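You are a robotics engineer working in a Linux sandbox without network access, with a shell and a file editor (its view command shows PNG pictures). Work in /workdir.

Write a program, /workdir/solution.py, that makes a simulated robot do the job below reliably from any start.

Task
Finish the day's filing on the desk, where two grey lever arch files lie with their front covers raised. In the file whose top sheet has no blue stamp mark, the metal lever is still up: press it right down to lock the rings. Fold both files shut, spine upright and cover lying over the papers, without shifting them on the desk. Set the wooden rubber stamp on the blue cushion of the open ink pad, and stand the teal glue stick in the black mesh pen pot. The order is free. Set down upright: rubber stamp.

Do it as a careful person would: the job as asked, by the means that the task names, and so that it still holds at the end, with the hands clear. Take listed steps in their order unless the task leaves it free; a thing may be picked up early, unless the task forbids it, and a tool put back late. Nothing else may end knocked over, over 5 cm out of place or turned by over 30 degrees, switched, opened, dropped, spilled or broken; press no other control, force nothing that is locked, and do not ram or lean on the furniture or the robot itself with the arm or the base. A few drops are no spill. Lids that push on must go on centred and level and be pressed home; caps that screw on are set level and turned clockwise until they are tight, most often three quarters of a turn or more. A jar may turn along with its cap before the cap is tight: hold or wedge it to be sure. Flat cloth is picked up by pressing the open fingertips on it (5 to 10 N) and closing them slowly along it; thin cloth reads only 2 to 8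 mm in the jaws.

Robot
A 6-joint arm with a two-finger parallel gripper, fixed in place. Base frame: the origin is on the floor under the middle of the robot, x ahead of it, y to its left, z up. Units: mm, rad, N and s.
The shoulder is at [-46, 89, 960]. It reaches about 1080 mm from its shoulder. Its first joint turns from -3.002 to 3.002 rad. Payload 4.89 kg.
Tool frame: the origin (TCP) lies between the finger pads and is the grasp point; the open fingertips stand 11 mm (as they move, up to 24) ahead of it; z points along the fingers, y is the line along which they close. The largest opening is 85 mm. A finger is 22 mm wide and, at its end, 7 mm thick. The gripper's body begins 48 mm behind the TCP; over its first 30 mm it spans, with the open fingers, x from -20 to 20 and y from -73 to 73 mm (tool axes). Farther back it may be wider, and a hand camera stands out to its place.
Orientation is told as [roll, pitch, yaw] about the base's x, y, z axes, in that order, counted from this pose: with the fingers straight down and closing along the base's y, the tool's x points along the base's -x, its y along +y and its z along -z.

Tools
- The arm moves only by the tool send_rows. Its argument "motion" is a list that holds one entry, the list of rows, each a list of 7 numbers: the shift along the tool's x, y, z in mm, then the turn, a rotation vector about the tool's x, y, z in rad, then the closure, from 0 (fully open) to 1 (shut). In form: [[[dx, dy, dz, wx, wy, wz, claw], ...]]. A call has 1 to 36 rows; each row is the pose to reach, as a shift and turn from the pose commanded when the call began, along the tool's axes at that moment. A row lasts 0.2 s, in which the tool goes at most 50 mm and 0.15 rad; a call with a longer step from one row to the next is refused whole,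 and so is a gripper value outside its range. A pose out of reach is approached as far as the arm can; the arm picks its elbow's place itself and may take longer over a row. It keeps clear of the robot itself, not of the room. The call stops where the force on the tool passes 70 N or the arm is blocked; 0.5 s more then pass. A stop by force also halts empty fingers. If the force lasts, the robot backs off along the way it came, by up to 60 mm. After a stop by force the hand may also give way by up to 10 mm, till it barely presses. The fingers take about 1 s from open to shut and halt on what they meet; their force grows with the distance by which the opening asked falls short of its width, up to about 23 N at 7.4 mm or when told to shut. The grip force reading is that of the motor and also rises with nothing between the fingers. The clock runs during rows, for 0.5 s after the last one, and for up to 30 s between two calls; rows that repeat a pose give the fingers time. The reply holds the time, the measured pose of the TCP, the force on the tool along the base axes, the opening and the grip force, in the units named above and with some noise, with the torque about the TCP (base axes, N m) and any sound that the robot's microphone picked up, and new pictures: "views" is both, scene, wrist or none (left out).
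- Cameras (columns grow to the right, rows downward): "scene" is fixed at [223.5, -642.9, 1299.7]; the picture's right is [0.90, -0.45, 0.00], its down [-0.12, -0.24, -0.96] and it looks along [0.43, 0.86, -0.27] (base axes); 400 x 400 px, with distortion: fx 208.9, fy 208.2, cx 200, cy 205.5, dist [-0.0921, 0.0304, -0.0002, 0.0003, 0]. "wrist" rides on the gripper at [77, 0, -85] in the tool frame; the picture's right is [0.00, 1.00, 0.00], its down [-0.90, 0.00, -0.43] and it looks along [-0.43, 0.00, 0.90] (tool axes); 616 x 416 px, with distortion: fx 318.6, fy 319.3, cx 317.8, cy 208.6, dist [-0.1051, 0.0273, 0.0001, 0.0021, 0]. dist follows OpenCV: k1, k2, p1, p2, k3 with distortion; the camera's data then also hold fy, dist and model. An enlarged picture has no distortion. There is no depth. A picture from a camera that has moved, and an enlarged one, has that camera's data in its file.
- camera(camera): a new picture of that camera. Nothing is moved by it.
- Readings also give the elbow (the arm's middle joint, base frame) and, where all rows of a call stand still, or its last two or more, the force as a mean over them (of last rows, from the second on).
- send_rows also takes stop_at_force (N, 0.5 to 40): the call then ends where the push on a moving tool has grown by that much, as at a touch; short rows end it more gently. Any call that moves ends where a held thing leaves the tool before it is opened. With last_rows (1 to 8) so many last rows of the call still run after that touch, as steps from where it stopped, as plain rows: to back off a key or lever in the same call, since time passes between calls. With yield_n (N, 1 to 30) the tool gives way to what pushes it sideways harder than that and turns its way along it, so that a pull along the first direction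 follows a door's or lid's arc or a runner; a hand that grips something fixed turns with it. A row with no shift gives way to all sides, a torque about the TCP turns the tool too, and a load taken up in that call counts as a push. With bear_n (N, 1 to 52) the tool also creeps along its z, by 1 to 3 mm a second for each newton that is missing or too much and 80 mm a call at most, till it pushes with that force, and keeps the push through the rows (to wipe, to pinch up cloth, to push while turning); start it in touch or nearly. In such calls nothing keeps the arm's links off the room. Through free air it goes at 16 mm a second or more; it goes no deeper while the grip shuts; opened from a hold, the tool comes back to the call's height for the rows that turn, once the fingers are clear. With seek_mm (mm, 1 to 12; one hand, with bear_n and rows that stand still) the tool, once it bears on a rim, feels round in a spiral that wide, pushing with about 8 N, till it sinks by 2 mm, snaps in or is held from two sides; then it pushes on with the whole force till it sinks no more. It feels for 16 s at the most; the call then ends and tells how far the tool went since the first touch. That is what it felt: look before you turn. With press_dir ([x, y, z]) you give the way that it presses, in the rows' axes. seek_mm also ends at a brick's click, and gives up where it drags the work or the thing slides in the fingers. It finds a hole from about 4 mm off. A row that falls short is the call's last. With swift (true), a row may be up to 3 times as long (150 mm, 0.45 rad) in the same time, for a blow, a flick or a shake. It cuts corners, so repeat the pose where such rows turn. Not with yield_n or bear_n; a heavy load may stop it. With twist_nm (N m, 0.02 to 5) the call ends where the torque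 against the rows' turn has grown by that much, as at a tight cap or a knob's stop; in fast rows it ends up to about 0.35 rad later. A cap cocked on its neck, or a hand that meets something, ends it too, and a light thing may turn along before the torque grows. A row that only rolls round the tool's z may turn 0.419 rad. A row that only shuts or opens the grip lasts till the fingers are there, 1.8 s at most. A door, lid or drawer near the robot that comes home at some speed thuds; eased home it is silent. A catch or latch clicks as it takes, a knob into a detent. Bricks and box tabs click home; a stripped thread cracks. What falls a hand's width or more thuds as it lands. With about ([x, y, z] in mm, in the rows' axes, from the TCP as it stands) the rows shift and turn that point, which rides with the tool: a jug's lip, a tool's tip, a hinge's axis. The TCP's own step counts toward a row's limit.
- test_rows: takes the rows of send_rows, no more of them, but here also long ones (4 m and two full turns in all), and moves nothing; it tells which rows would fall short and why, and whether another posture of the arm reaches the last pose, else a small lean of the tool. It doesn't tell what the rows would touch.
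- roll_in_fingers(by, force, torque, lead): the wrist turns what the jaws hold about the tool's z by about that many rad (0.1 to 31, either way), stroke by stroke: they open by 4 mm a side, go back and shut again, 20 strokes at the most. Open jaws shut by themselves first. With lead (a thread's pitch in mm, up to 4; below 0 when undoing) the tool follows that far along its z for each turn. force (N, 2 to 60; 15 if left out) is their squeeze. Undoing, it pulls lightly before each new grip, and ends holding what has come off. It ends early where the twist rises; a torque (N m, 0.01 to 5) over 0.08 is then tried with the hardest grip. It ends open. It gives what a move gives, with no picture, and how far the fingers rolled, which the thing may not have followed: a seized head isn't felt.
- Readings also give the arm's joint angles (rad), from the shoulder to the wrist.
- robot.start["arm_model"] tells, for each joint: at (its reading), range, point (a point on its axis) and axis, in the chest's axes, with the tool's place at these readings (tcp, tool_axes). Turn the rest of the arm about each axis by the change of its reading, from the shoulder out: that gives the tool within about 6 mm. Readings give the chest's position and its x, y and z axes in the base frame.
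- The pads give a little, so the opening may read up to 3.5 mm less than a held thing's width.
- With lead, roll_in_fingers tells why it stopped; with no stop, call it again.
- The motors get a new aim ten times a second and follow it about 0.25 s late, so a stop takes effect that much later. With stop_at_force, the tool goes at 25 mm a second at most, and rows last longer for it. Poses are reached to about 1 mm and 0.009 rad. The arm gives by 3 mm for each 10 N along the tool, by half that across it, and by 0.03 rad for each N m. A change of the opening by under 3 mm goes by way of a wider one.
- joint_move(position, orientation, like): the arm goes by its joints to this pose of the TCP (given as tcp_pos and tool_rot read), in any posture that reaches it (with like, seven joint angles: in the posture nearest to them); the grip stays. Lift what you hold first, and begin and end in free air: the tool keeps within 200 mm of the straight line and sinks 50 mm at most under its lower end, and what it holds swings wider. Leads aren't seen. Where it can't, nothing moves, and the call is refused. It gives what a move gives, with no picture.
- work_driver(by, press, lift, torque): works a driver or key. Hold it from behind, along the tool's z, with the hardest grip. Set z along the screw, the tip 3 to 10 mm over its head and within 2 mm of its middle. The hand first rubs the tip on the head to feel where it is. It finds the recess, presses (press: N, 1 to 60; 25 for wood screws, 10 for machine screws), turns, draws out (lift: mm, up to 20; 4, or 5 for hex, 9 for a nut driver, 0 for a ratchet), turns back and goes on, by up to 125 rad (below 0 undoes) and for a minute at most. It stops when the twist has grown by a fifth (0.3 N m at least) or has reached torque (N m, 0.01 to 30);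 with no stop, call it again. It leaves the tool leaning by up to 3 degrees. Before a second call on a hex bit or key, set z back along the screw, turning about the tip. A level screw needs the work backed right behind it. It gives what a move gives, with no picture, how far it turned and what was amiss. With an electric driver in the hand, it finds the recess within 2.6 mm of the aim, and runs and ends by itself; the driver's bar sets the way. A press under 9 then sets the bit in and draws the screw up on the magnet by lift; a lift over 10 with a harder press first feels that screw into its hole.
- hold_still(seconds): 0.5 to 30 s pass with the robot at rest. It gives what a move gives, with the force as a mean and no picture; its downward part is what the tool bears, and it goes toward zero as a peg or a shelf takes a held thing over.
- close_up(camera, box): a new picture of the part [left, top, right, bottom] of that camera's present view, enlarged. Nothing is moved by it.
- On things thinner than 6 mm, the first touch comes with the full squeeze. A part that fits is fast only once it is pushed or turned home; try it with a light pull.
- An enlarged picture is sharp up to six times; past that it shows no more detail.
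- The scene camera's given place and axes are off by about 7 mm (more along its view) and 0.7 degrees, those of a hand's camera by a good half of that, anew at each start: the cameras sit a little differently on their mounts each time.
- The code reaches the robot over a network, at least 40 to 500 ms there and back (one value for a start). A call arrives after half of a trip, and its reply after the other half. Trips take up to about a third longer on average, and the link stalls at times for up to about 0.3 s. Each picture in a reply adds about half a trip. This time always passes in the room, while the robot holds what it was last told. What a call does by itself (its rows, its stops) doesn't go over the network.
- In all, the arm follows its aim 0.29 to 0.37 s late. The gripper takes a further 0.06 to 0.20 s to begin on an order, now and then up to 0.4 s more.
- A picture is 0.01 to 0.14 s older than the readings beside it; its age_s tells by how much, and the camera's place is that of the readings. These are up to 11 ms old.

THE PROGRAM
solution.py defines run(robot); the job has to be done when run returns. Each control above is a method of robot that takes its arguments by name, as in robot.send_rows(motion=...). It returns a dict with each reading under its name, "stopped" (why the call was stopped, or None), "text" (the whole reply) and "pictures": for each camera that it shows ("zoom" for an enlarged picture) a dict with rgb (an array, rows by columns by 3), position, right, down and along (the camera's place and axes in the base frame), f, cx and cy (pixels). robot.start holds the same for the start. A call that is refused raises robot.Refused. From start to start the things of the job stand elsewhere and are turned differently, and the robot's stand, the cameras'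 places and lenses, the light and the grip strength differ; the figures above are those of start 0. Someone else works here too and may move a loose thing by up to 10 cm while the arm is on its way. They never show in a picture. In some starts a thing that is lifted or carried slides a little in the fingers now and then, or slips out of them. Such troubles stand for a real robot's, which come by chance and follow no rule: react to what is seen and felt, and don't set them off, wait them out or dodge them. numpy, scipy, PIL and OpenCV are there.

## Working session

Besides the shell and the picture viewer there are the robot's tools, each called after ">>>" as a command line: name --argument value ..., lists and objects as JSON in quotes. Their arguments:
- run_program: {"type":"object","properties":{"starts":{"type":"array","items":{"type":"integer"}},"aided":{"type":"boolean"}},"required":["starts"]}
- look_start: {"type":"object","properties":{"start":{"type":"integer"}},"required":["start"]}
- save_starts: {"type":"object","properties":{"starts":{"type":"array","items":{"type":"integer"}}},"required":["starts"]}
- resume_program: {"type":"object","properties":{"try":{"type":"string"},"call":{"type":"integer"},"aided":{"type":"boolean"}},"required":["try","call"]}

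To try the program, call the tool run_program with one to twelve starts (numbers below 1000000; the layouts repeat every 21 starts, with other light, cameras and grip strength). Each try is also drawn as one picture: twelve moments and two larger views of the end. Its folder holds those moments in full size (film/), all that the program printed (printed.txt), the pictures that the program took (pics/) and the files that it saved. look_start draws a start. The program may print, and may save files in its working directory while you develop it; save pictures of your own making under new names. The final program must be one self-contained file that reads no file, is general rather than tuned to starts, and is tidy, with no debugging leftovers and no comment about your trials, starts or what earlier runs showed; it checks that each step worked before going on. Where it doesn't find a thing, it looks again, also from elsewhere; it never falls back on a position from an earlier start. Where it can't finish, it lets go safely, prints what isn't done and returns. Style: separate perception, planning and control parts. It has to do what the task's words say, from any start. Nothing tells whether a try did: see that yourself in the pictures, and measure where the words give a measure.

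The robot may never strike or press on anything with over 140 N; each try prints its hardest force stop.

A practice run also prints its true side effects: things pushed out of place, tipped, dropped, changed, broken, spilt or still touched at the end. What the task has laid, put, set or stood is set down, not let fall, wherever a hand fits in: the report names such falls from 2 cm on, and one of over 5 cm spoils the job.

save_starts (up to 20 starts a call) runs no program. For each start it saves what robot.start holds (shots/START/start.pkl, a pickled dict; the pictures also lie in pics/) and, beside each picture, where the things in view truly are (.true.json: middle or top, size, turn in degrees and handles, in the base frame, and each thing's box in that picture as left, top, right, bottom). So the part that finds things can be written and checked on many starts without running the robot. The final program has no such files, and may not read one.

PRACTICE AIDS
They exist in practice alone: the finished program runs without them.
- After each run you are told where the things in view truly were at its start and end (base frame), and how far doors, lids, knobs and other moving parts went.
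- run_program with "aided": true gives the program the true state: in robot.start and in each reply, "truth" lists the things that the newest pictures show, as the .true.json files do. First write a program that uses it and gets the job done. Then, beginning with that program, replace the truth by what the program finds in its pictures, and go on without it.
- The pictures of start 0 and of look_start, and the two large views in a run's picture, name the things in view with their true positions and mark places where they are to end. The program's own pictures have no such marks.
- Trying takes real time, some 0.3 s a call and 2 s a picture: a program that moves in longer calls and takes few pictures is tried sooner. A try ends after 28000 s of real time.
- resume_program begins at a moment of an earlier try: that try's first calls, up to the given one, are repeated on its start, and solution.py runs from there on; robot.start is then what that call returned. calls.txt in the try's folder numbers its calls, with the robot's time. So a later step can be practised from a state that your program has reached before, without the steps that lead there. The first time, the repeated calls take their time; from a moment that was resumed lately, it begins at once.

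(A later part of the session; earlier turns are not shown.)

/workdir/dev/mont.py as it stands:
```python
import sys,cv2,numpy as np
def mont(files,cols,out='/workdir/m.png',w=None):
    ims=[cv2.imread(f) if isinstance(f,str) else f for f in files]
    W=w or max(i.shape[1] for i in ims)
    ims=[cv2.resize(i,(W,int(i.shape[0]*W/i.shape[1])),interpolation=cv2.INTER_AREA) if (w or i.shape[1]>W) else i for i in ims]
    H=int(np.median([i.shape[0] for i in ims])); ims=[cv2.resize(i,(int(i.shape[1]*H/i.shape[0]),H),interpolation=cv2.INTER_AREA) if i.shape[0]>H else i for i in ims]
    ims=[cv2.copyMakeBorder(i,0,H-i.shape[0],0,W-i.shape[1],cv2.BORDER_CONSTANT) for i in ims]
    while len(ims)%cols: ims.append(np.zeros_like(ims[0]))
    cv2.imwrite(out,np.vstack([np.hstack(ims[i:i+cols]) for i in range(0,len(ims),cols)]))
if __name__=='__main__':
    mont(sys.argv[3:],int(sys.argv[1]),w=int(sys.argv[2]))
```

```bash
cd /workdir; cat dev/dbg.py dev/load.py; cat dev/t4.py; ls runs; ls dev
```

```text
# ---- development tracing
import functools, pickle, time as _time
np.set_printoptions(precision=2, suppress=True, linewidth=200)
_S=dict(calls=0,t=0,pic=0,truth={},log=[],depth=0)
def _p(*a): print(f"[{_S['calls']} {_S['t']:.0f}s]"+' '*_S['depth'],*a)
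class _Robot:
    def __init__(s,r): s._r=r; s.start=r.start; s.Refused=r.Refused
    def __getattr__(s,n):
        f=getattr(s._r,n)
        def g(**k):
            _S['calls']+=1
            try: r=f(**k)
            except s.Refused as e: _p('REFUSED',n,e); raise
            _S['t']=r.get('t',_S['t'])
            for t in r.get('truth',[]): _S['truth'][t['name']+('_top' if 'top' in t else '')]=t
            if r.get('stopped'): _p(' stop:',r['stopped'][:60],np.round(r['tcp_pos'],1),r['force'])
            for l in r.get('text','').split('\n'):
                if l.startswith('heard'): _p(' ',l)
            if n=='camera': _S['last']=r['pictures']['wrist']
            return r
        return g
def _name(a):
    return a.name if isinstance(a,Kind) else f'file{np.round(a.frame[:2,3],1)}' if isinstance(a,File) else ''
def _trace(cls,*names):
    for n in names:
        def wrap(f,n=n):
            def g(self,*a,**k):
                _p(n,*map(_name,a)); _S['depth']+=1
                try: return f(self,*a,**k)
                except Trouble as e: _p('TROUBLE',n,e); raise
                finally: _S['depth']-=1
            return g
        setattr(cls,n,wrap(getattr(cls,n)))
_trace(FileWork,'lock_lever','fold','lower_cover','draw_spine_up','press_cover'); _trace(Tidying,'put_away','pick_up','carry','set_down'); _trace(Lookout,'survey','inspect')
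def _fs(F): return f"{np.round(F[:3,3],1)} y{np.degrees(bearing(F[:3,0])):.0f} t{np.degrees(np.arccos(min(1,F[2,2]))):.0f}"
def _tr(kind):
    t=_S['truth'].get(kind.name+('_top' if kind is PAD else ''))
    return f"true {t.get('centre',t.get('top'))} y{t['yaw']} t{t.get('tilt')}" if t else ''
_ff=fit_files
def fit_files(views,files,others=(),calibrate=False):
    r=_ff(views,files,others,calibrate)
    if calibrate or max(r[1],default=0)>0.3: _p(' fit',len(views),*[f"{np.round(f.frame[:3,3],1)} {np.degrees([bearing(f.frame[:3,0]),f.spine,f.cover]).round(1)}" for f in r[0]],r[1],*((views[0].optics.mount[:3,3],) if calibrate else ()))
    return r
_cf=Scene.confirm
def _confirm(self,kind,view):
    old=self.things[kind]; r=_cf(self,kind,view)
    if r is not None:
        a,seen,whole=overlap(kind,self.things[kind],self.cleared(kind,[view])[0])
        _p(f" {kind.name[:4]} {r} q{a/max(seen,1):.2f} s{seen/max(whole,1):.1f} d{gap(old,self.things[kind])[0]:.1f}",_fs(self.things[kind]),_tr(kind))
    return r
Scene.confirm=_confirm
_se=search
def search(kind,views,places):
    r=_se(kind,views,places); _p(f" search {kind.name} q{r.quality:.2f} s{r.shown:.1f}",_fs(r.frame),_tr(kind)); return r
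_fh=fit_in_hand
def fit_in_hand(kind,view,grip):
    r=_fh(kind,view,grip); g=inverse(view.tool)@r.frame
    _p(f" in hand q{r.quality:.2f} s{r.shown:.1f} hold{placed(g,kind.hold*UP)} turn{np.degrees(turn_between(grip,g))} centre{placed(r.frame,[0,0,39 if kind is STAMP else 48.5])}",_fs(r.frame),_tr(kind)); return r
_pi=Lookout.picture
def _picture(self):
    v=_pi(self)
    _S['log'].append(dict(call=_S['calls'],pic=_S['last'],tool=self.arm.tool.copy(),opening=self.arm.opening,truth=dict(_S['truth']),things={k.name:f for k,f in (self.scene.things if self.scene else {}).items()},held=self.held and self.held.name,grip=self.grip,mount=self.optics.mount,wood=self.optics.wood))
    return v
Lookout.picture=_picture
_re=Arm.rest
def _rest(self,*a): f=_re(self,*a); _p(' rest',f); return f
Arm.rest=_rest
_so=Arm.set_opening
def _setop(self,o):
    _so(self,o)
    if o==0 and self.opening>3: _p(' opening',self.opening,'tilt',np.degrees(np.arccos(min(1,-self.tool[2,2]))).round())
Arm.set_opening=_setop
_run=run
def run(robot):
    out=print; lines=[]
    globals()['print']=lambda *a: lines.append(' '.join(map(str,a)))
    try: _run(_Robot(robot))
    finally:
        globals()['print']=out
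        open('trace.txt','w').write('\n'.join(lines)+'\n'); pickle.dump(_S['log'],open('log.pkl','wb'))
        for l in lines:
            if 'TROUBLE' in l or 'Not done' in l or 'REFUSED' in l: out(l[:150])
import pickle,numpy as np,cv2,sys,glob
sys.path.insert(0,'/workdir/dev')
from mont import mont
def load(s,run='014'):
    return pickle.load(open(f'/workdir/runs/{run}_start{s}/log.pkl','rb'))
def bgr(e): return np.ascontiguousarray(e['pic']['rgb'][:,:,::-1])
def src(*names):
    g={}
    for n in names: exec(compile(open(f'/workdir/dev/src/{n}').read(),n,'exec'),sys.modules['__main__'].__dict__)
def draw(im,v,kind,F,c=(0,0,255),z=1,o=(0,0)):
    M=sys.modules['__main__']
    for g in kind.pieces.values():
        for p in g: cv2.polylines(im,[np.round(((cv2.convexHull(v.project(M.placed(F,p)).astype(np.float32))-o+.5)*z-.5)*16).astype(np.int32)],True,c,1,cv2.LINE_AA,4)
def view(e,mount=None):
    M=sys.modules['__main__']
    return M.View(e['pic'],M.Optics(e['wood'],e['mount'] if mount is None else mount),e['tool'],e['opening'])
def trueframe(e,kind):
    M=sys.modules['__main__']
    t=e['truth'].get(kind.name+('_top' if kind is M.PAD else ''))
    if not t: return None
    c=np.array(t.get('centre',t.get('top')),float); c[2]-={'rubber stamp':39,'glue stick':48.5,'ink pad':14,'pen pot':49}[kind.name]
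    return M.level_pose(*c,np.radians(t['yaw']))
def runlog(r): return pickle.load(open(glob.glob(f'/workdir/runs/{r}*/log.pkl')[0],'rb'))
import sys,time,json; sys.path.insert(0,'/workdir/dev')
from load import *
if 'Kinematics' not in sys.modules['__main__'].__dict__: src('10_head.py','20_perception.py','30_planning.py')
np.set_printoptions(precision=2,suppress=True,linewidth=200)
def truth_scene(s):
    t={}
    for f in glob.glob(f'/workdir/shots/{s}/pics/*.true.json'):
        d=json.load(open(f)); d=d if isinstance(d,list) else d.get('things',d)
        for x in d: t[x['name']+('_top' if 'top' in x else '')]=x
    return t
if __name__=='__main__':
  for s in range(20):
    st=pickle.load(open(f'/workdir/shots/{s}/start.pkl','rb')); K=Kinematics(st); t=truth_scene(s)
    try:
        an=bearing(t['bill file spine']['axis']); D=level_pose(0,0,750,an)
        files=[File(pose(t[n+' file spine']['pivot'],turn(an*UP))) for n in ('voucher','bill')]
        u,v,_=placed(inverse(D),files[0].frame[:3,3]); vb=placed(inverse(D),files[1].frame[:3,3])[1]
        sc=Scene(Desk(D,np.array([u-155,v-400]),np.array([u+680,v+800]),[(np.array([u+310,v+440]),np.array([u+690,v+800]))]),files)
        for k,n in ((PAD,'ink pad_top'),(POT,'pen pot'),(STAMP,'rubber stamp'),(GLUE,'glue stick')):
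            c=t[n].get('centre',t[n].get('top')); sc.things[k]=level_pose(c[0],c[1],750,np.radians(t[n]['yaw']))
    except KeyError as e: print(s,'missing',e); continue
    out=f'{s}'
    for i,f in enumerate(files):
        sp=lambda o:Space(K,scene_solids(sc,but=[f]),o)
        if i==0:
            L=list(Space(K,scene_solids(sc,but=[f])+board_solids(f)[2:],0).admitted(lever_plans(K,f.frame),8)); out+=f' lever {len(L)} z{L[0][0][:3,2]@D[:3,:3]}' if L else ' NOLEVER'
        L=list(sp(40).admitted(fork_plans(K,f.frame),8)); out+=f' fork {len(L)}'
        L=list(sp(0).admitted(press_plans(K,f.frame,[(0,14,120),(0,14,60),(0,-130,40)]),5)); out+=f' press {len(L)}'
        f.spine,f.cover=1.62,1.745
    for k in (STAMP,GLUE):
        t0=time.time(); G=GraspPlanner(K,sc,k); goals=home_goals(sc,k); P=[x[1] for x in G.pickings(sc.things[k],goals)]
        if not P: out+=f' NO {k.name}'; continue
        c,E=G.placings(P[0],inverse(P[0])@sc.things[k],goals)[0]
        out+=f' | {k.name[:4]} n{len(P)} tilt {np.arccos(-P[0][2,2]):.2f} cam{P[0][2,0]:.1f} q7 {K.joints(P[0])[6]:.1f}>{K.joints(E)[6]:.1f} q4 {K.joints(P[0])[3]:.2f}>{K.joints(shifted(E,113*UP))[3]:.2f} room {G.spaces["open"].clearance(P[:1]):.0f}>{G.spaces["release"].clearance([E]):.1f} {time.time()-t0:.1f}s'
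        sc.things[k]=E@inverse(P[0])@sc.things[k]
    print(out)
002_start20
003_start6
004_start6
005_start6
006_start6
007_start6
008_start6
009_start6
010_start6
011_start6
012_start6
013_start6
014_start0
014_start1
014_start12
014_start13
014_start24
014_start28
015_start6
build.sh
dbg.py
load.py
mont.py
src
t1.py
t2.py
t3.py
t4.py
t5.py
x1.py
x2.py
x3.py
x4.py
x5.py
x6.py
x7.py
xlib.py
```

```bash
cd /workdir; cat runs/015_start6/trace.txt | cut -c1-210 | sed -n 1,175p; cat dev/t5.py; cat dev/mont.py
```

```text
[0 0s] survey
[33 40s]   fit 8 [ 889.5 -197.7  751.2] [-44.8   0.1 108.4] [ 404.1 -685.4  751.1] [-45.1   0.2 107.7] [0.91 0.99] [-1.71  1.99  2.32]
[33 40s] lock_lever file[ 404.1 -685.4]
[37 49s]   fit 1 [ 403.3 -684.8  751. ] [-44.8   0.  107.9] [1.]
[37 49s]   fit 1 [ 400.1 -687.3  751.1] [-45.1  70.5 108. ] [0.64]
[37 49s]   fit 1 [ 401.2 -686.5  751.1] [-45.   93.  100.4] [0.51]
[42 56s]   fit 1 [ 405.5 -683.1  751.2] [-45.    0.  107.8] [1.]
[43 58s]   rest [-0.11 -0.21  0.09]
[46 66s]   rest [-0.07 -0.22  4.14]
[53 74s]   fit 1 [ 405.5 -682.5  751.1] [-45.    0.  107.8] [1.]
[54 76s]   rest [-0.15  0.01 -0.06]
[57 84s]   rest [0.26 0.11 0.07]
[58 87s] fold file[ 403.3 -684.8]
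[62 92s]   fit 1 [ 403.1 -684.9  750.8] [-45.   0. 108.] [1.]
[62 92s]   fit 1 [ 399.9 -686.7  751. ] [-45.   70.5 107.6] [0.76]
[62 92s]   fit 1 [ 401.8 -685.   750.9] [-44.9  93.   99.8] [0.87]
[62 92s]  lower_cover file[ 403.1 -684.9]
[67 100s]    fit 1 [ 405.9 -688.5  751. ] [-45.    0.  107.4] [0.95]
[71 116s]  draw_spine_up file[ 403.1 -684.9]
[98 117s]   TROUBLE draw_spine_up no clear way was found
[98 117s]  TROUBLE fold no clear way was found
[100 123s] fold file[ 403.1 -684.9]
[105 131s]   fit 1 [ 404.4 -687.3  750.8] [-44.9   0.  108.9] [0.4]
[105 131s]   fit 1 [ 401.5 -688.2  751. ] [-44.9  70.5 107.2] [0.9]
[105 131s]   fit 1 [ 403.7 -686.5  750.8] [-44.8  93.   99.4] [0.66]
[105 131s]  draw_spine_up file[ 401.5 -688.2]
[110 141s]    stop: stopped in row 16: the force on the tool changed by as much  [ 417.3 -683.1  844.8] [0.2, -0.8, 0.9]
[112 146s]  press_cover file[ 401.5 -688.2]
[117 155s]    stop: stopped in row 24: the force on the tool changed by as much  [ 314.2 -785.5  816.8] [-1.3, -0.5, 1.2]
[118 156s] fold file[ 889.5 -197.7]
[122 163s]   fit 1 [ 889.6 -198.1  751. ] [-45.    0.  108.5] [0.94]
[122 163s]   fit 1 [ 886.1 -200.1  751.2] [-45.   70.5 108. ] [0.73]
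[122 163s]   fit 1 [ 888.4 -198.2  751.1] [-44.9  93.   99.8] [0.86]
[122 163s]  lower_cover file[ 889.6 -198.1]
[127 170s]    fit 1 [ 890.9 -200.8  751. ] [-44.5   0.  108.1] [0.98]
[131 186s]  draw_spine_up file[ 889.6 -198.1]
[136 199s]    stop: stopped in row 17: the force on the tool changed by as much  [ 904.4 -193.3  844.4] [0.5, -0.5, -0.3]
[138 203s]  press_cover file[ 889.6 -198.1]
[143 211s]    stop: stopped in row 18: the force on the tool changed by as much  [ 802.8 -295.3  835.5] [0.7, -0.4, -0.3]
[144 213s]    stop: stopped in row 8: the force on the tool changed by as much a [ 801.2 -297.4  828.4] [-2.0, -0.4, 0.8]
[146 216s]    stop: stopped in row 7: the force on the tool changed by as much a [ 802.9 -295.2  828.8] [-0.1, -0.7, 0.1]
[147 218s]  draw_spine_up file[ 889.6 -198.1]
[152 225s]    stop: stopped in row 17: the force on the tool changed by as much  [ 904.5 -192.6  840.3] [-0.5, -0.7, 0.0]
[154 230s]  press_cover file[ 889.6 -198.1]
[159 238s]    stop: stopped in row 22: the force on the tool changed by as much  [ 802.7 -295.1  823.4] [-0.2, -0.4, 0.4]
[161 242s] put_away rubber stamp
[161 242s]  inspect ink pad
[169 251s]    search ink pad q1.00 s1.0 [ 592.1 -532.5  750. ] y49 t0 true [593.0, -535.0, 764.0] y-131.0 tNone
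[169 251s]    search pen pot q0.68 s1.3 [ 738.9 -633.8  750. ] y0 t0 true [740.0, -635.0, 799.0] y-141.0 t0
[169 251s]    search rubber stamp q0.62 s1.1 [ 416.8 -523.1  750. ] y109 t0 true [418.0, -524.0, 789.0] y115.0 t0
[169 251s]    search glue stick q0.66 s1.0 [ 507.2 -510.9  750. ] y0 t0 true [507.0, -511.0, 798.0] y172.0 t0
[173 255s]    rubb True q0.70 s1.1 d2.1 [ 415.1 -524.2  750. ] y116 t0 true [418.0, -524.0, 789.0] y115.0 t0
[173 255s]    glue True q0.78 s1.0 d0.4 [ 507.5 -511.2  750. ] y0 t0 true [507.0, -511.0, 798.0] y172.0 t0
[173 255s]    ink  True q1.00 s1.0 d2.1 [ 593.  -530.6  750. ] y-132 t0 true [593.0, -535.0, 764.0] y-131.0 tNone
[173 255s]    pen  True q0.72 s1.5 d0.7 [ 738.3 -633.8  750. ] y0 t0 true [740.0, -635.0, 799.0] y-141.0 t0
[173 255s]  inspect rubber stamp
[177 258s]    rubb True q0.76 s1.0 d4.0 [ 419.1 -524.5  750. ] y119 t0 true [418.0, -524.0, 789.0] y115.0 t0
[177 258s]    glue True q0.74 s1.0 d0.5 [ 508.  -511.4  750. ] y0 t0 true [507.0, -511.0, 798.0] y172.0 t0
[177 258s]    ink  True q1.00 s0.8 d3.3 [ 593.1 -533.9  750. ] y-127 t0 true [593.0, -535.0, 764.0] y-131.0 tNone
[177 258s]  pick_up rubber stamp
[182 264s]    rubb True q0.74 s1.2 d0.9 [ 419.8 -524.   750. ] y121 t0 true [418.0, -524.0, 789.0] y115.0 t0
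[182 264s]    ink  True q1.00 s0.4 d0.0 [ 593.1 -533.9  750. ] y-127 t0 true [593.0, -535.0, 764.0] y-131.0 tNone
[184 267s]    rubb True q0.64 s1.5 d1.7 [ 418.1 -523.7  750. ] y121 t0 true [418.0, -524.0, 789.0] y115.0 t0
[186 270s]    opening 30.9 tilt 0.0
[188 272s]    in hand q0.75 s1.3 hold[-1.32 -0.02 14.87] turn[-2.58  4.76 -2.04] centre[ 420.13 -524.11  809.83] [ 423.3 -526.   771. ] y119 t5 true [418.0, -523.0, 815.0] y115.0 t0
[188 272s]  carry rubber stamp
[192 278s]    in hand q0.84 s1.3 hold[-3.05 -0.07 13.22] turn[ 1.17 -2.15  2.12] centre[ 592.7  -534.66  835.18] [ 592.9 -533.1  796.2] y55 t2 true [593.0, -532.0, 839.0] y52.0 t5
[192 278s]    glue True q0.80 s1.0 d1.9 [ 506.2 -512.   750. ] y0 t0 true [507.0, -511.0, 798.0] y172.0 t0
[192 278s]    ink  True q0.97 s0.4 d0.0 [ 593.1 -533.9  750. ] y-127 t0 true [593.0, -535.0, 764.0] y-131.0 tNone
[192 278s]    pen  True q0.82 s0.7 d0.7 [ 738.9 -633.7  750. ] y0 t0 true [740.0, -635.0, 799.0] y-141.0 t0
[192 278s]   set_down rubber stamp  
[195 284s]     stop: stopped in row 11: the force on the tool changed by as much  [ 593.9 -532.6  836.3] [0.7, -0.1, 0.9]
[198 288s]  inspect ink pad
[202 292s]    rubb True q0.61 s1.2 d2.3 [ 595.4 -533.6  764. ] y56 t0 true [594.0, -533.0, 803.0] y50.0 t0
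[202 292s]    glue True q0.79 s1.0 d1.7 [ 507.7 -511.2  750. ] y0 t0 true [507.0, -511.0, 798.0] y172.0 t0
[202 292s]    ink  True q0.98 s0.5 d0.0 [ 593.1 -533.9  750. ] y-127 t0 true [593.0, -535.0, 764.0] y-131.0 tNone
[202 292s]    pen  True q0.72 s1.5 d0.6 [ 738.4 -633.5  750. ] y0 t0 true [740.0, -635.0, 799.0] y-141.0 t0
[202 292s]  inspect rubber stamp
[206 294s]    rubb True q0.60 s1.2 d0.2 [ 595.5 -533.4  764. ] y56 t0 true [594.0, -533.0, 803.0] y50.0 t0
[206 294s]    glue True q0.78 s1.0 d0.0 [ 507.7 -511.1  750. ] y0 t0 true [507.0, -511.0, 798.0] y172.0 t0
[206 294s]    ink  True q0.97 s0.5 d0.0 [ 593.1 -533.9  750. ] y-127 t0 true [593.0, -535.0, 764.0] y-131.0 tNone
[206 294s]    pen  True q0.72 s1.4 d0.5 [ 738.9 -633.6  750. ] y0 t0 true [740.0, -635.0, 799.0] y-141.0 t0
[206 294s] put_away glue stick
[206 294s]  inspect pen pot
[210 298s]    pen  True q0.73 s1.3 d2.3 [ 740.4 -635.2  750. ] y0 t0 true [740.0, -635.0, 799.0] y-141.0 t0
[210 298s]  inspect glue stick
[214 301s]    rubb True q0.57 s1.3 d0.7 [ 595.9 -534.   764. ] y47 t0 true [594.0, -533.0, 803.0] y50.0 t0
[214 301s]    glue True q0.76 s1.0 d1.0 [ 508.3 -511.9  750. ] y0 t0 true [507.0, -511.0, 798.0] y172.0 t0
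[214 301s]    ink  True q0.99 s0.5 d0.0 [ 593.1 -533.9  750. ] y-127 t0 true [593.0, -535.0, 764.0] y-131.0 tNone
[214 301s]    pen  True q0.70 s1.6 d2.3 [ 738.4 -634.1  750. ] y0 t0 true [740.0, -635.0, 799.0] y-141.0 t0
[214 301s]  pick_up glue stick
[219 306s]    rubb True q0.57 s1.1 d2.2 [ 597.9 -534.8  764. ] y51 t0 true [594.0, -533.0, 803.0] y50.0 t0
[219 306s]    glue True q0.79 s1.0 d0.3 [ 508.1 -512.1  750. ] y0 t0 true [507.0, -511.0, 798.0] y172.0 t0
[219 306s]    ink  True q0.94 s0.5 d0.0 [ 593.1 -533.9  750. ] y-127 t0 true [593.0, -535.0, 764.0] y-131.0 tNone
[221 310s]    rubb True q0.38 s0.4 d0.0 [ 597.9 -534.8  764. ] y51 t0 true [594.0, -533.0, 803.0] y50.0 t0
[221 310s]    glue True q0.79 s1.0 d0.5 [ 508.5 -512.4  750. ] y0 t0 true [507.0, -511.0, 798.0] y172.0 t0
[221 310s]    ink  True q0.97 s0.4 d0.0 [ 593.1 -533.9  750. ] y-127 t0 true [593.0, -535.0, 764.0] y-131.0 tNone
[223 313s]    opening 24.4 tilt 12.0
[225 314s]    in hand q0.94 s0.9 hold[-0.97  0.08 20.6 ] turn[-4.29 -2.48 -0.19] centre[ 510.98 -515.97  819.26] [ 513.  -519.6  770.9] y-0 t5 true [507.0, -511.0, 823.0] y172.0 t1
[225 314s]    rubb True q0.78 s1.0 d2.1 [ 597.1 -536.7  764. ] y52 t0 true [594.0, -533.0, 803.0] y50.0 t0
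[225 314s]    ink  True q0.95 s0.4 d0.0 [ 593.1 -533.9  750. ] y-127 t0 true [593.0, -535.0, 764.0] y-131.0 tNone
[225 314s]  carry glue stick
[229 319s]    in hand q0.97 s0.9 hold[-0.78 -0.2  20.85] turn[ 0.25  0.15 -0.44] centre[ 438.42 -574.03  908.58] [ 438.5 -573.8  860.1] y-15 t0 true [437.0, -568.0, 913.0] y157.0 t5
[229 319s]    rubb True q0.63 s1.4 d5.1 [ 593.6 -533.   764. ] y37 t0 true [594.0, -533.0, 803.0] y50.0 t0
[229 319s]    ink  True q0.97 s0.4 d0.0 [ 593.1 -533.9  750. ] y-127 t0 true [593.0, -535.0, 764.0] y-131.0 tNone
[229 319s]    pen  True q0.82 s1.4 d0.8 [ 738.1 -634.8  750. ] y0 t0 true [740.0, -635.0, 799.0] y-141.0 t0
[229 319s]   set_down glue stick  
[232 329s]     stop: stopped in row 12: the force on the tool changed by as much  [ 437.9 -571.5  854.6] [-0.9, 0.0, 0.5]
[235 333s]  inspect pen pot
[239 337s]    pen  True q0.71 s1.3 d2.6 [ 740.6 -635.7  750. ] y0 t0 true [740.0, -635.0, 799.0] y-141.0 t0
[239 337s]  inspect glue stick
[243 341s]    rubb True q0.59 s1.3 d0.3 [ 593.5 -532.7  764. ] y37 t0 true [594.0, -533.0, 803.0] y50.0 t0
[243 341s]    glue True q0.71 s1.0 d9.5 [ 436.1 -565.3  750. ] y-15 t0 true [435.0, -565.0, 798.0] y157.0 t0
[243 341s]    ink  True q0.96 s0.4 d0.0 [ 593.1 -533.9  750. ] y-127 t0 true [593.0, -535.0, 764.0] y-131.0 tNone
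[243 341s]  pick_up glue stick
[248 346s]    rubb True q0.59 s1.5 d0.4 [ 593.9 -532.9  764. ] y36 t0 true [594.0, -533.0, 803.0] y50.0 t0
[248 346s]    glue True q0.77 s1.0 d0.5 [ 436.2 -565.8  750. ] y-15 t0 true [435.0, -565.0, 798.0] y157.0 t0
[248 346s]    ink  True q0.96 s0.4 d0.0 [ 593.1 -533.9  750. ] y-127 t0 true [593.0, -535.0, 764.0] y-131.0 tNone
[248 346s]    pen  True q0.89 s0.8 d1.8 [ 739.4 -634.3  750. ] y0 t0 true [740.0, -635.0, 799.0] y-141.0 t0
[250 350s]    rubb True q0.56 s1.4 d2.5 [ 596.4 -533.4  764. ] y37 t0 true [594.0, -533.0, 803.0] y50.0 t0
[250 350s]    glue True q0.78 s1.0 d0.5 [ 436.5 -566.2  750. ] y-15 t0 true [435.0, -565.0, 798.0] y157.0 t0
[250 350s]    ink  True q0.96 s0.5 d4.3 [ 589.4 -535.9  750. ] y-131 t0 true [593.0, -535.0, 764.0] y-131.0 tNone
[252 352s]    opening 25.3 tilt 12.0
[254 354s]    in hand q0.94 s0.9 hold[ 0.27 -0.03 19.23] turn[-3.38 -3.37 -0.01] centre[ 439.1  -570.7   821.44] [ 441.2 -574.2  773.1] y-15 t5 true [435.0, -565.0, 825.0] y157.0 t1
[254 354s]    rubb True q0.60 s1.6 d2.4 [ 594. -533.  764.] y34 t0 true [594.0, -533.0, 803.0] y50.0 t0
[254 354s]    ink  True q0.96 s0.5 d0.0 [ 589.4 -535.9  750. ] y-131 t0 true [593.0, -535.0, 764.0] y-131.0 tNone
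[254 354s]  carry glue stick
[258 357s]    in hand q0.95 s0.9 hold[ 0.54 -0.07 19.6 ] turn[-0.22 -0.22  0.38] centre[ 428.14 -570.17  907.96] [ 428.3 -570.1  859.5] y-15 t0 true [425.0, -565.0, 913.0] y157.0 t5
[258 357s]    rubb True q0.61 s1.4 d0.2 [ 594.1 -533.   764. ] y36 t0 true [594.0, -533.0, 803.0] y50.0 t0
[258 357s]    ink  True q0.97 s0.5 d0.0 [ 589.4 -535.9  750. ] y-131 t0 true [593.0, -535.0, 764.0] y-131.0 tNone
[258 357s]    pen  True q0.96 s0.9 d0.7 [ 738.9 -633.7  750. ] y0 t0 true [740.0, -635.0, 799.0] y-141.0 t0
[258 357s]   set_down glue stick  
[261 366s]     stop: stopped in row 11: the force on the tool changed by as much  [ 427.3 -569.8  853.7] [0.4, 0.1, -0.5]
[264 371s]  inspect pen pot
[268 375s]    pen  True q0.72 s1.3 d2.6 [ 740.9 -635.4  750. ] y0 t0 true [740.0, -635.0, 799.0] y-141.0 t0
[268 375s]  inspect glue stick
[272 378s]    rubb True q0.59 s1.3 d0.9 [ 593.4 -532.4  764. ] y36 t0 true [594.0, -533.0, 803.0] y50.0 t0
[272 378s]    glue True q0.71 s1.0 d9.8 [ 422.5 -562.9  750. ] y-15 t0 true [422.0, -563.0, 798.0] y156.0 t0
[272 378s]    ink  True q0.95 s0.4 d0.0 [ 589.4 -535.9  750. ] y-131 t0 true [593.0, -535.0, 764.0] y-131.0 tNone
[272 378s]  pick_up glue stick
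[277 384s]    rubb True q0.60 s1.6 d0.3 [ 593.6 -532.6  764. ] y35 t0 true [594.0, -533.0, 803.0] y50.0 t0
[277 384s]    glue True q0.77 s1.0 d0.8 [ 422.7 -563.7  750. ] y-15 t0 true [422.0, -563.0, 798.0] y156.0 t0
[277 384s]    ink  True q0.98 s0.5 d0.0 [ 589.4 -535.9  750. ] y-131 t0 true [593.0, -535.0, 764.0] y-131.0 tNone
[277 384s]    pen  True q0.89 s0.6 d2.4 [ 739.1 -633.9  750. ] y0 t0 true [740.0, -635.0, 799.0] y-141.0 t0
[279 387s]    rubb True q0.59 s1.2 d7.5 [ 601.1 -533.7  764. ] y50 t0 true [594.0, -533.0, 803.0] y50.0 t0
[279 387s]    glue True q0.76 s1.0 d0.6 [ 423.1 -564.1  750. ] y-15 t0 true [422.0, -563.0, 798.0] y156.0 t0
[279 387s]    ink  True q0.92 s0.6 d0.4 [ 589.3 -536.3  750. ] y-131 t0 true [593.0, -535.0, 764.0] y-131.0 tNone
[281 390s]    opening 24.5 tilt 12.0
[283 392s]    in hand q0.93 s0.9 hold[-0.48  0.19 19.67] turn[-3.27 -3.27  0.16] centre[ 424.36 -567.33  819.67] [ 426.3 -570.7  771.3] y-15 t5 true [421.0, -562.0, 824.0] y156.0 t1
[283 392s]    rubb True q0.59 s1.7 d7.8 [ 593.3 -532.9  764. ] y32 t0 true [594.0, -533.0, 803.0] y50.0 t0
[283 392s]    ink  True q0.96 s0.5 d0.0 [ 589.3 -536.3  750. ] y-131 t0 true [593.0, -535.0, 764.0] y-131.0 tNone
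[283 392s]  carry glue stick
[287 395s]    in hand q0.95 s0.9 hold[-0.54  0.24 19.75] turn[-0.29 -0.29  0.24] centre[ 427.92 -570.89  908.07] [ 428.2 -571.2  859.6] y-15 t0 true [425.0, -565.0, 913.0] y156.0 t5
[287 395s]    rubb True q0.60 s1.4 d0.5 [ 593.8 -532.8  764. ] y36 t0 true [594.0, -533.0, 803.0] y50.0 t0
[287 395s]    ink  True q0.98 s0.4 d0.0 [ 589.3 -536.3  750. ] y-131 t0 true [593.0, -535.0, 764.0] y-131.0 tNone
[287 395s]    pen  True q0.96 s0.9 d0.1 [ 739.2 -633.8  750. ] y0 t0 true [740.0, -635.0, 799.0] y-141.0 t0
[287 395s]   set_down glue stick  
[290 404s]     stop: stopped in row 12: the force on the tool changed by as much  [ 426.2 -569.1  853.5] [0.6, -0.4, 0.6]
[293 409s]  inspect pen pot
[297 412s]    pen  True q0.73 s1.3 d2.1 [ 740.6 -635.2  750. ] y0 t0 true [740.0, -635.0, 799.0] y-141.0 t0
[297 412s]  inspect glue stick
[301 416s]    rubb True q0.59 s1.3 d0.1 [ 593.8 -532.6  764. ] y35 t0 true [594.0, -533.0, 803.0] y50.0 t0
[301 416s]    glue True q0.71 s1.0 d9.7 [ 423.7 -562.3  750. ] y-15 t0 true [423.0, -562.0, 798.0] y155.0 t0
[301 416s]    ink  True q0.96 s0.4 d0.0 [ 589.3 -536.3  750. ] y-131 t0 true [593.0, -535.0, 764.0] y-131.0 tNone
[301 416s]  pick_up glue stick
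[306 422s]    rubb True q0.61 s1.6 d0.4 [ 594.1 -532.8  764. ] y35 t0 true [594.0, -533.0, 803.0] y50.0 t0
[306 422s]    glue True q0.77 s1.0 d0.4 [ 423.8 -562.7  750. ] y-15 t0 true [423.0, -562.0, 798.0] y155.0 t0
[306 422s]    ink  True q0.97 s0.5 d0.0 [ 589.3 -536.3  750. ] y-131 t0 true [593.0, -535.0, 764.0] y-131.0 tNone
[306 422s]    pen  True q0.90 s0.7 d1.8 [ 739.2 -634.1  750. ] y0 t0 true [740.0, -635.0, 799.0] y-141.0 t0
[308 425s]    rubb True q0.56 s1.2 d6.5 [ 600.5 -533.6  764. ] y49 t0 true [594.0, -533.0, 803.0] y50.0 t0
[308 425s]    glue True q0.77 s1.0 d0.7 [ 424.1 -563.3  750. ] y-15 t0 true [423.0, -562.0, 798.0] y155.0 t0
[308 425s]    ink  True q0.94 s0.6 d0.2 [ 589.2 -536.2  750. ] y-131 t0 true [593.0, -535.0, 764.0] y-131.0 tNone
[310 428s]    opening 24.9 tilt 12.0
[312 429s]    in hand q0.93 s0.9 hold[-0.62  0.17 19.55] turn[-3.26 -3.26  0.2 ] centre[ 427.37 -566.6   820.5 ] [ 429.3 -570.   772.2] y-15 t5 true [424.0, -561.0, 825.0] y155.0 t1
[312 429s]    rubb True q0.59 s1.6 d7.3 [ 593.3 -532.9  764. ] y33 t0 true [594.0, -533.0, 803.0] y50.0 t0
from t4 import *
import __main__
for s in (0,5,6,12,16,1):
    st=pickle.load(open(f'/workdir/shots/{s}/start.pkl','rb')); K=Kinematics(st); t=truth_scene(s)
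    an=bearing(t['bill file spine']['axis']); f=File(pose(t['voucher file spine']['pivot'],turn(an*UP)))
    L=lever_plans(K,f.frame); print(s,len(L))
    for p in L[:3]:
        sp=Space(K,board_solids(f)[2:],0)
        print('  ',p[0][:3,2]@f.frame[:3,:3],np.round([sp.clearance([q]) for q in p[::3]]),K.joints(p[-1]),placed(inverse(f.frame),K.skeleton(K.joints(p[-1]))[1])[1:].round().tolist())
import sys,cv2,numpy as np
def mont(files,cols,out='/workdir/m.png',w=None):
    ims=[cv2.imread(f) if isinstance(f,str) else f for f in files]
    W=w or max(i.shape[1] for i in ims)
    ims=[cv2.resize(i,(W,int(i.shape[0]*W/i.shape[1])),interpolation=cv2.INTER_AREA) if (w or i.shape[1]>W) else i for i in ims]
    H=int(np.median([i.shape[0] for i in ims])); ims=[cv2.resize(i,(int(i.shape[1]*H/i.shape[0]),H),interpolation=cv2.INTER_AREA) if i.shape[0]>H else i for i in ims]
    ims=[cv2.copyMakeBorder(i,0,H-i.shape[0],0,W-i.shape[1],cv2.BORDER_CONSTANT) for i in ims]
    while len(ims)%cols: ims.append(np.zeros_like(ims[0]))
    cv2.imwrite(out,np.vstack([np.hstack(ims[i:i+cols]) for i in range(0,len(ims),cols)]))
if __name__=='__main__':
    mont(sys.argv[3:],int(sys.argv[1]),w=int(sys.argv[2]))
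```

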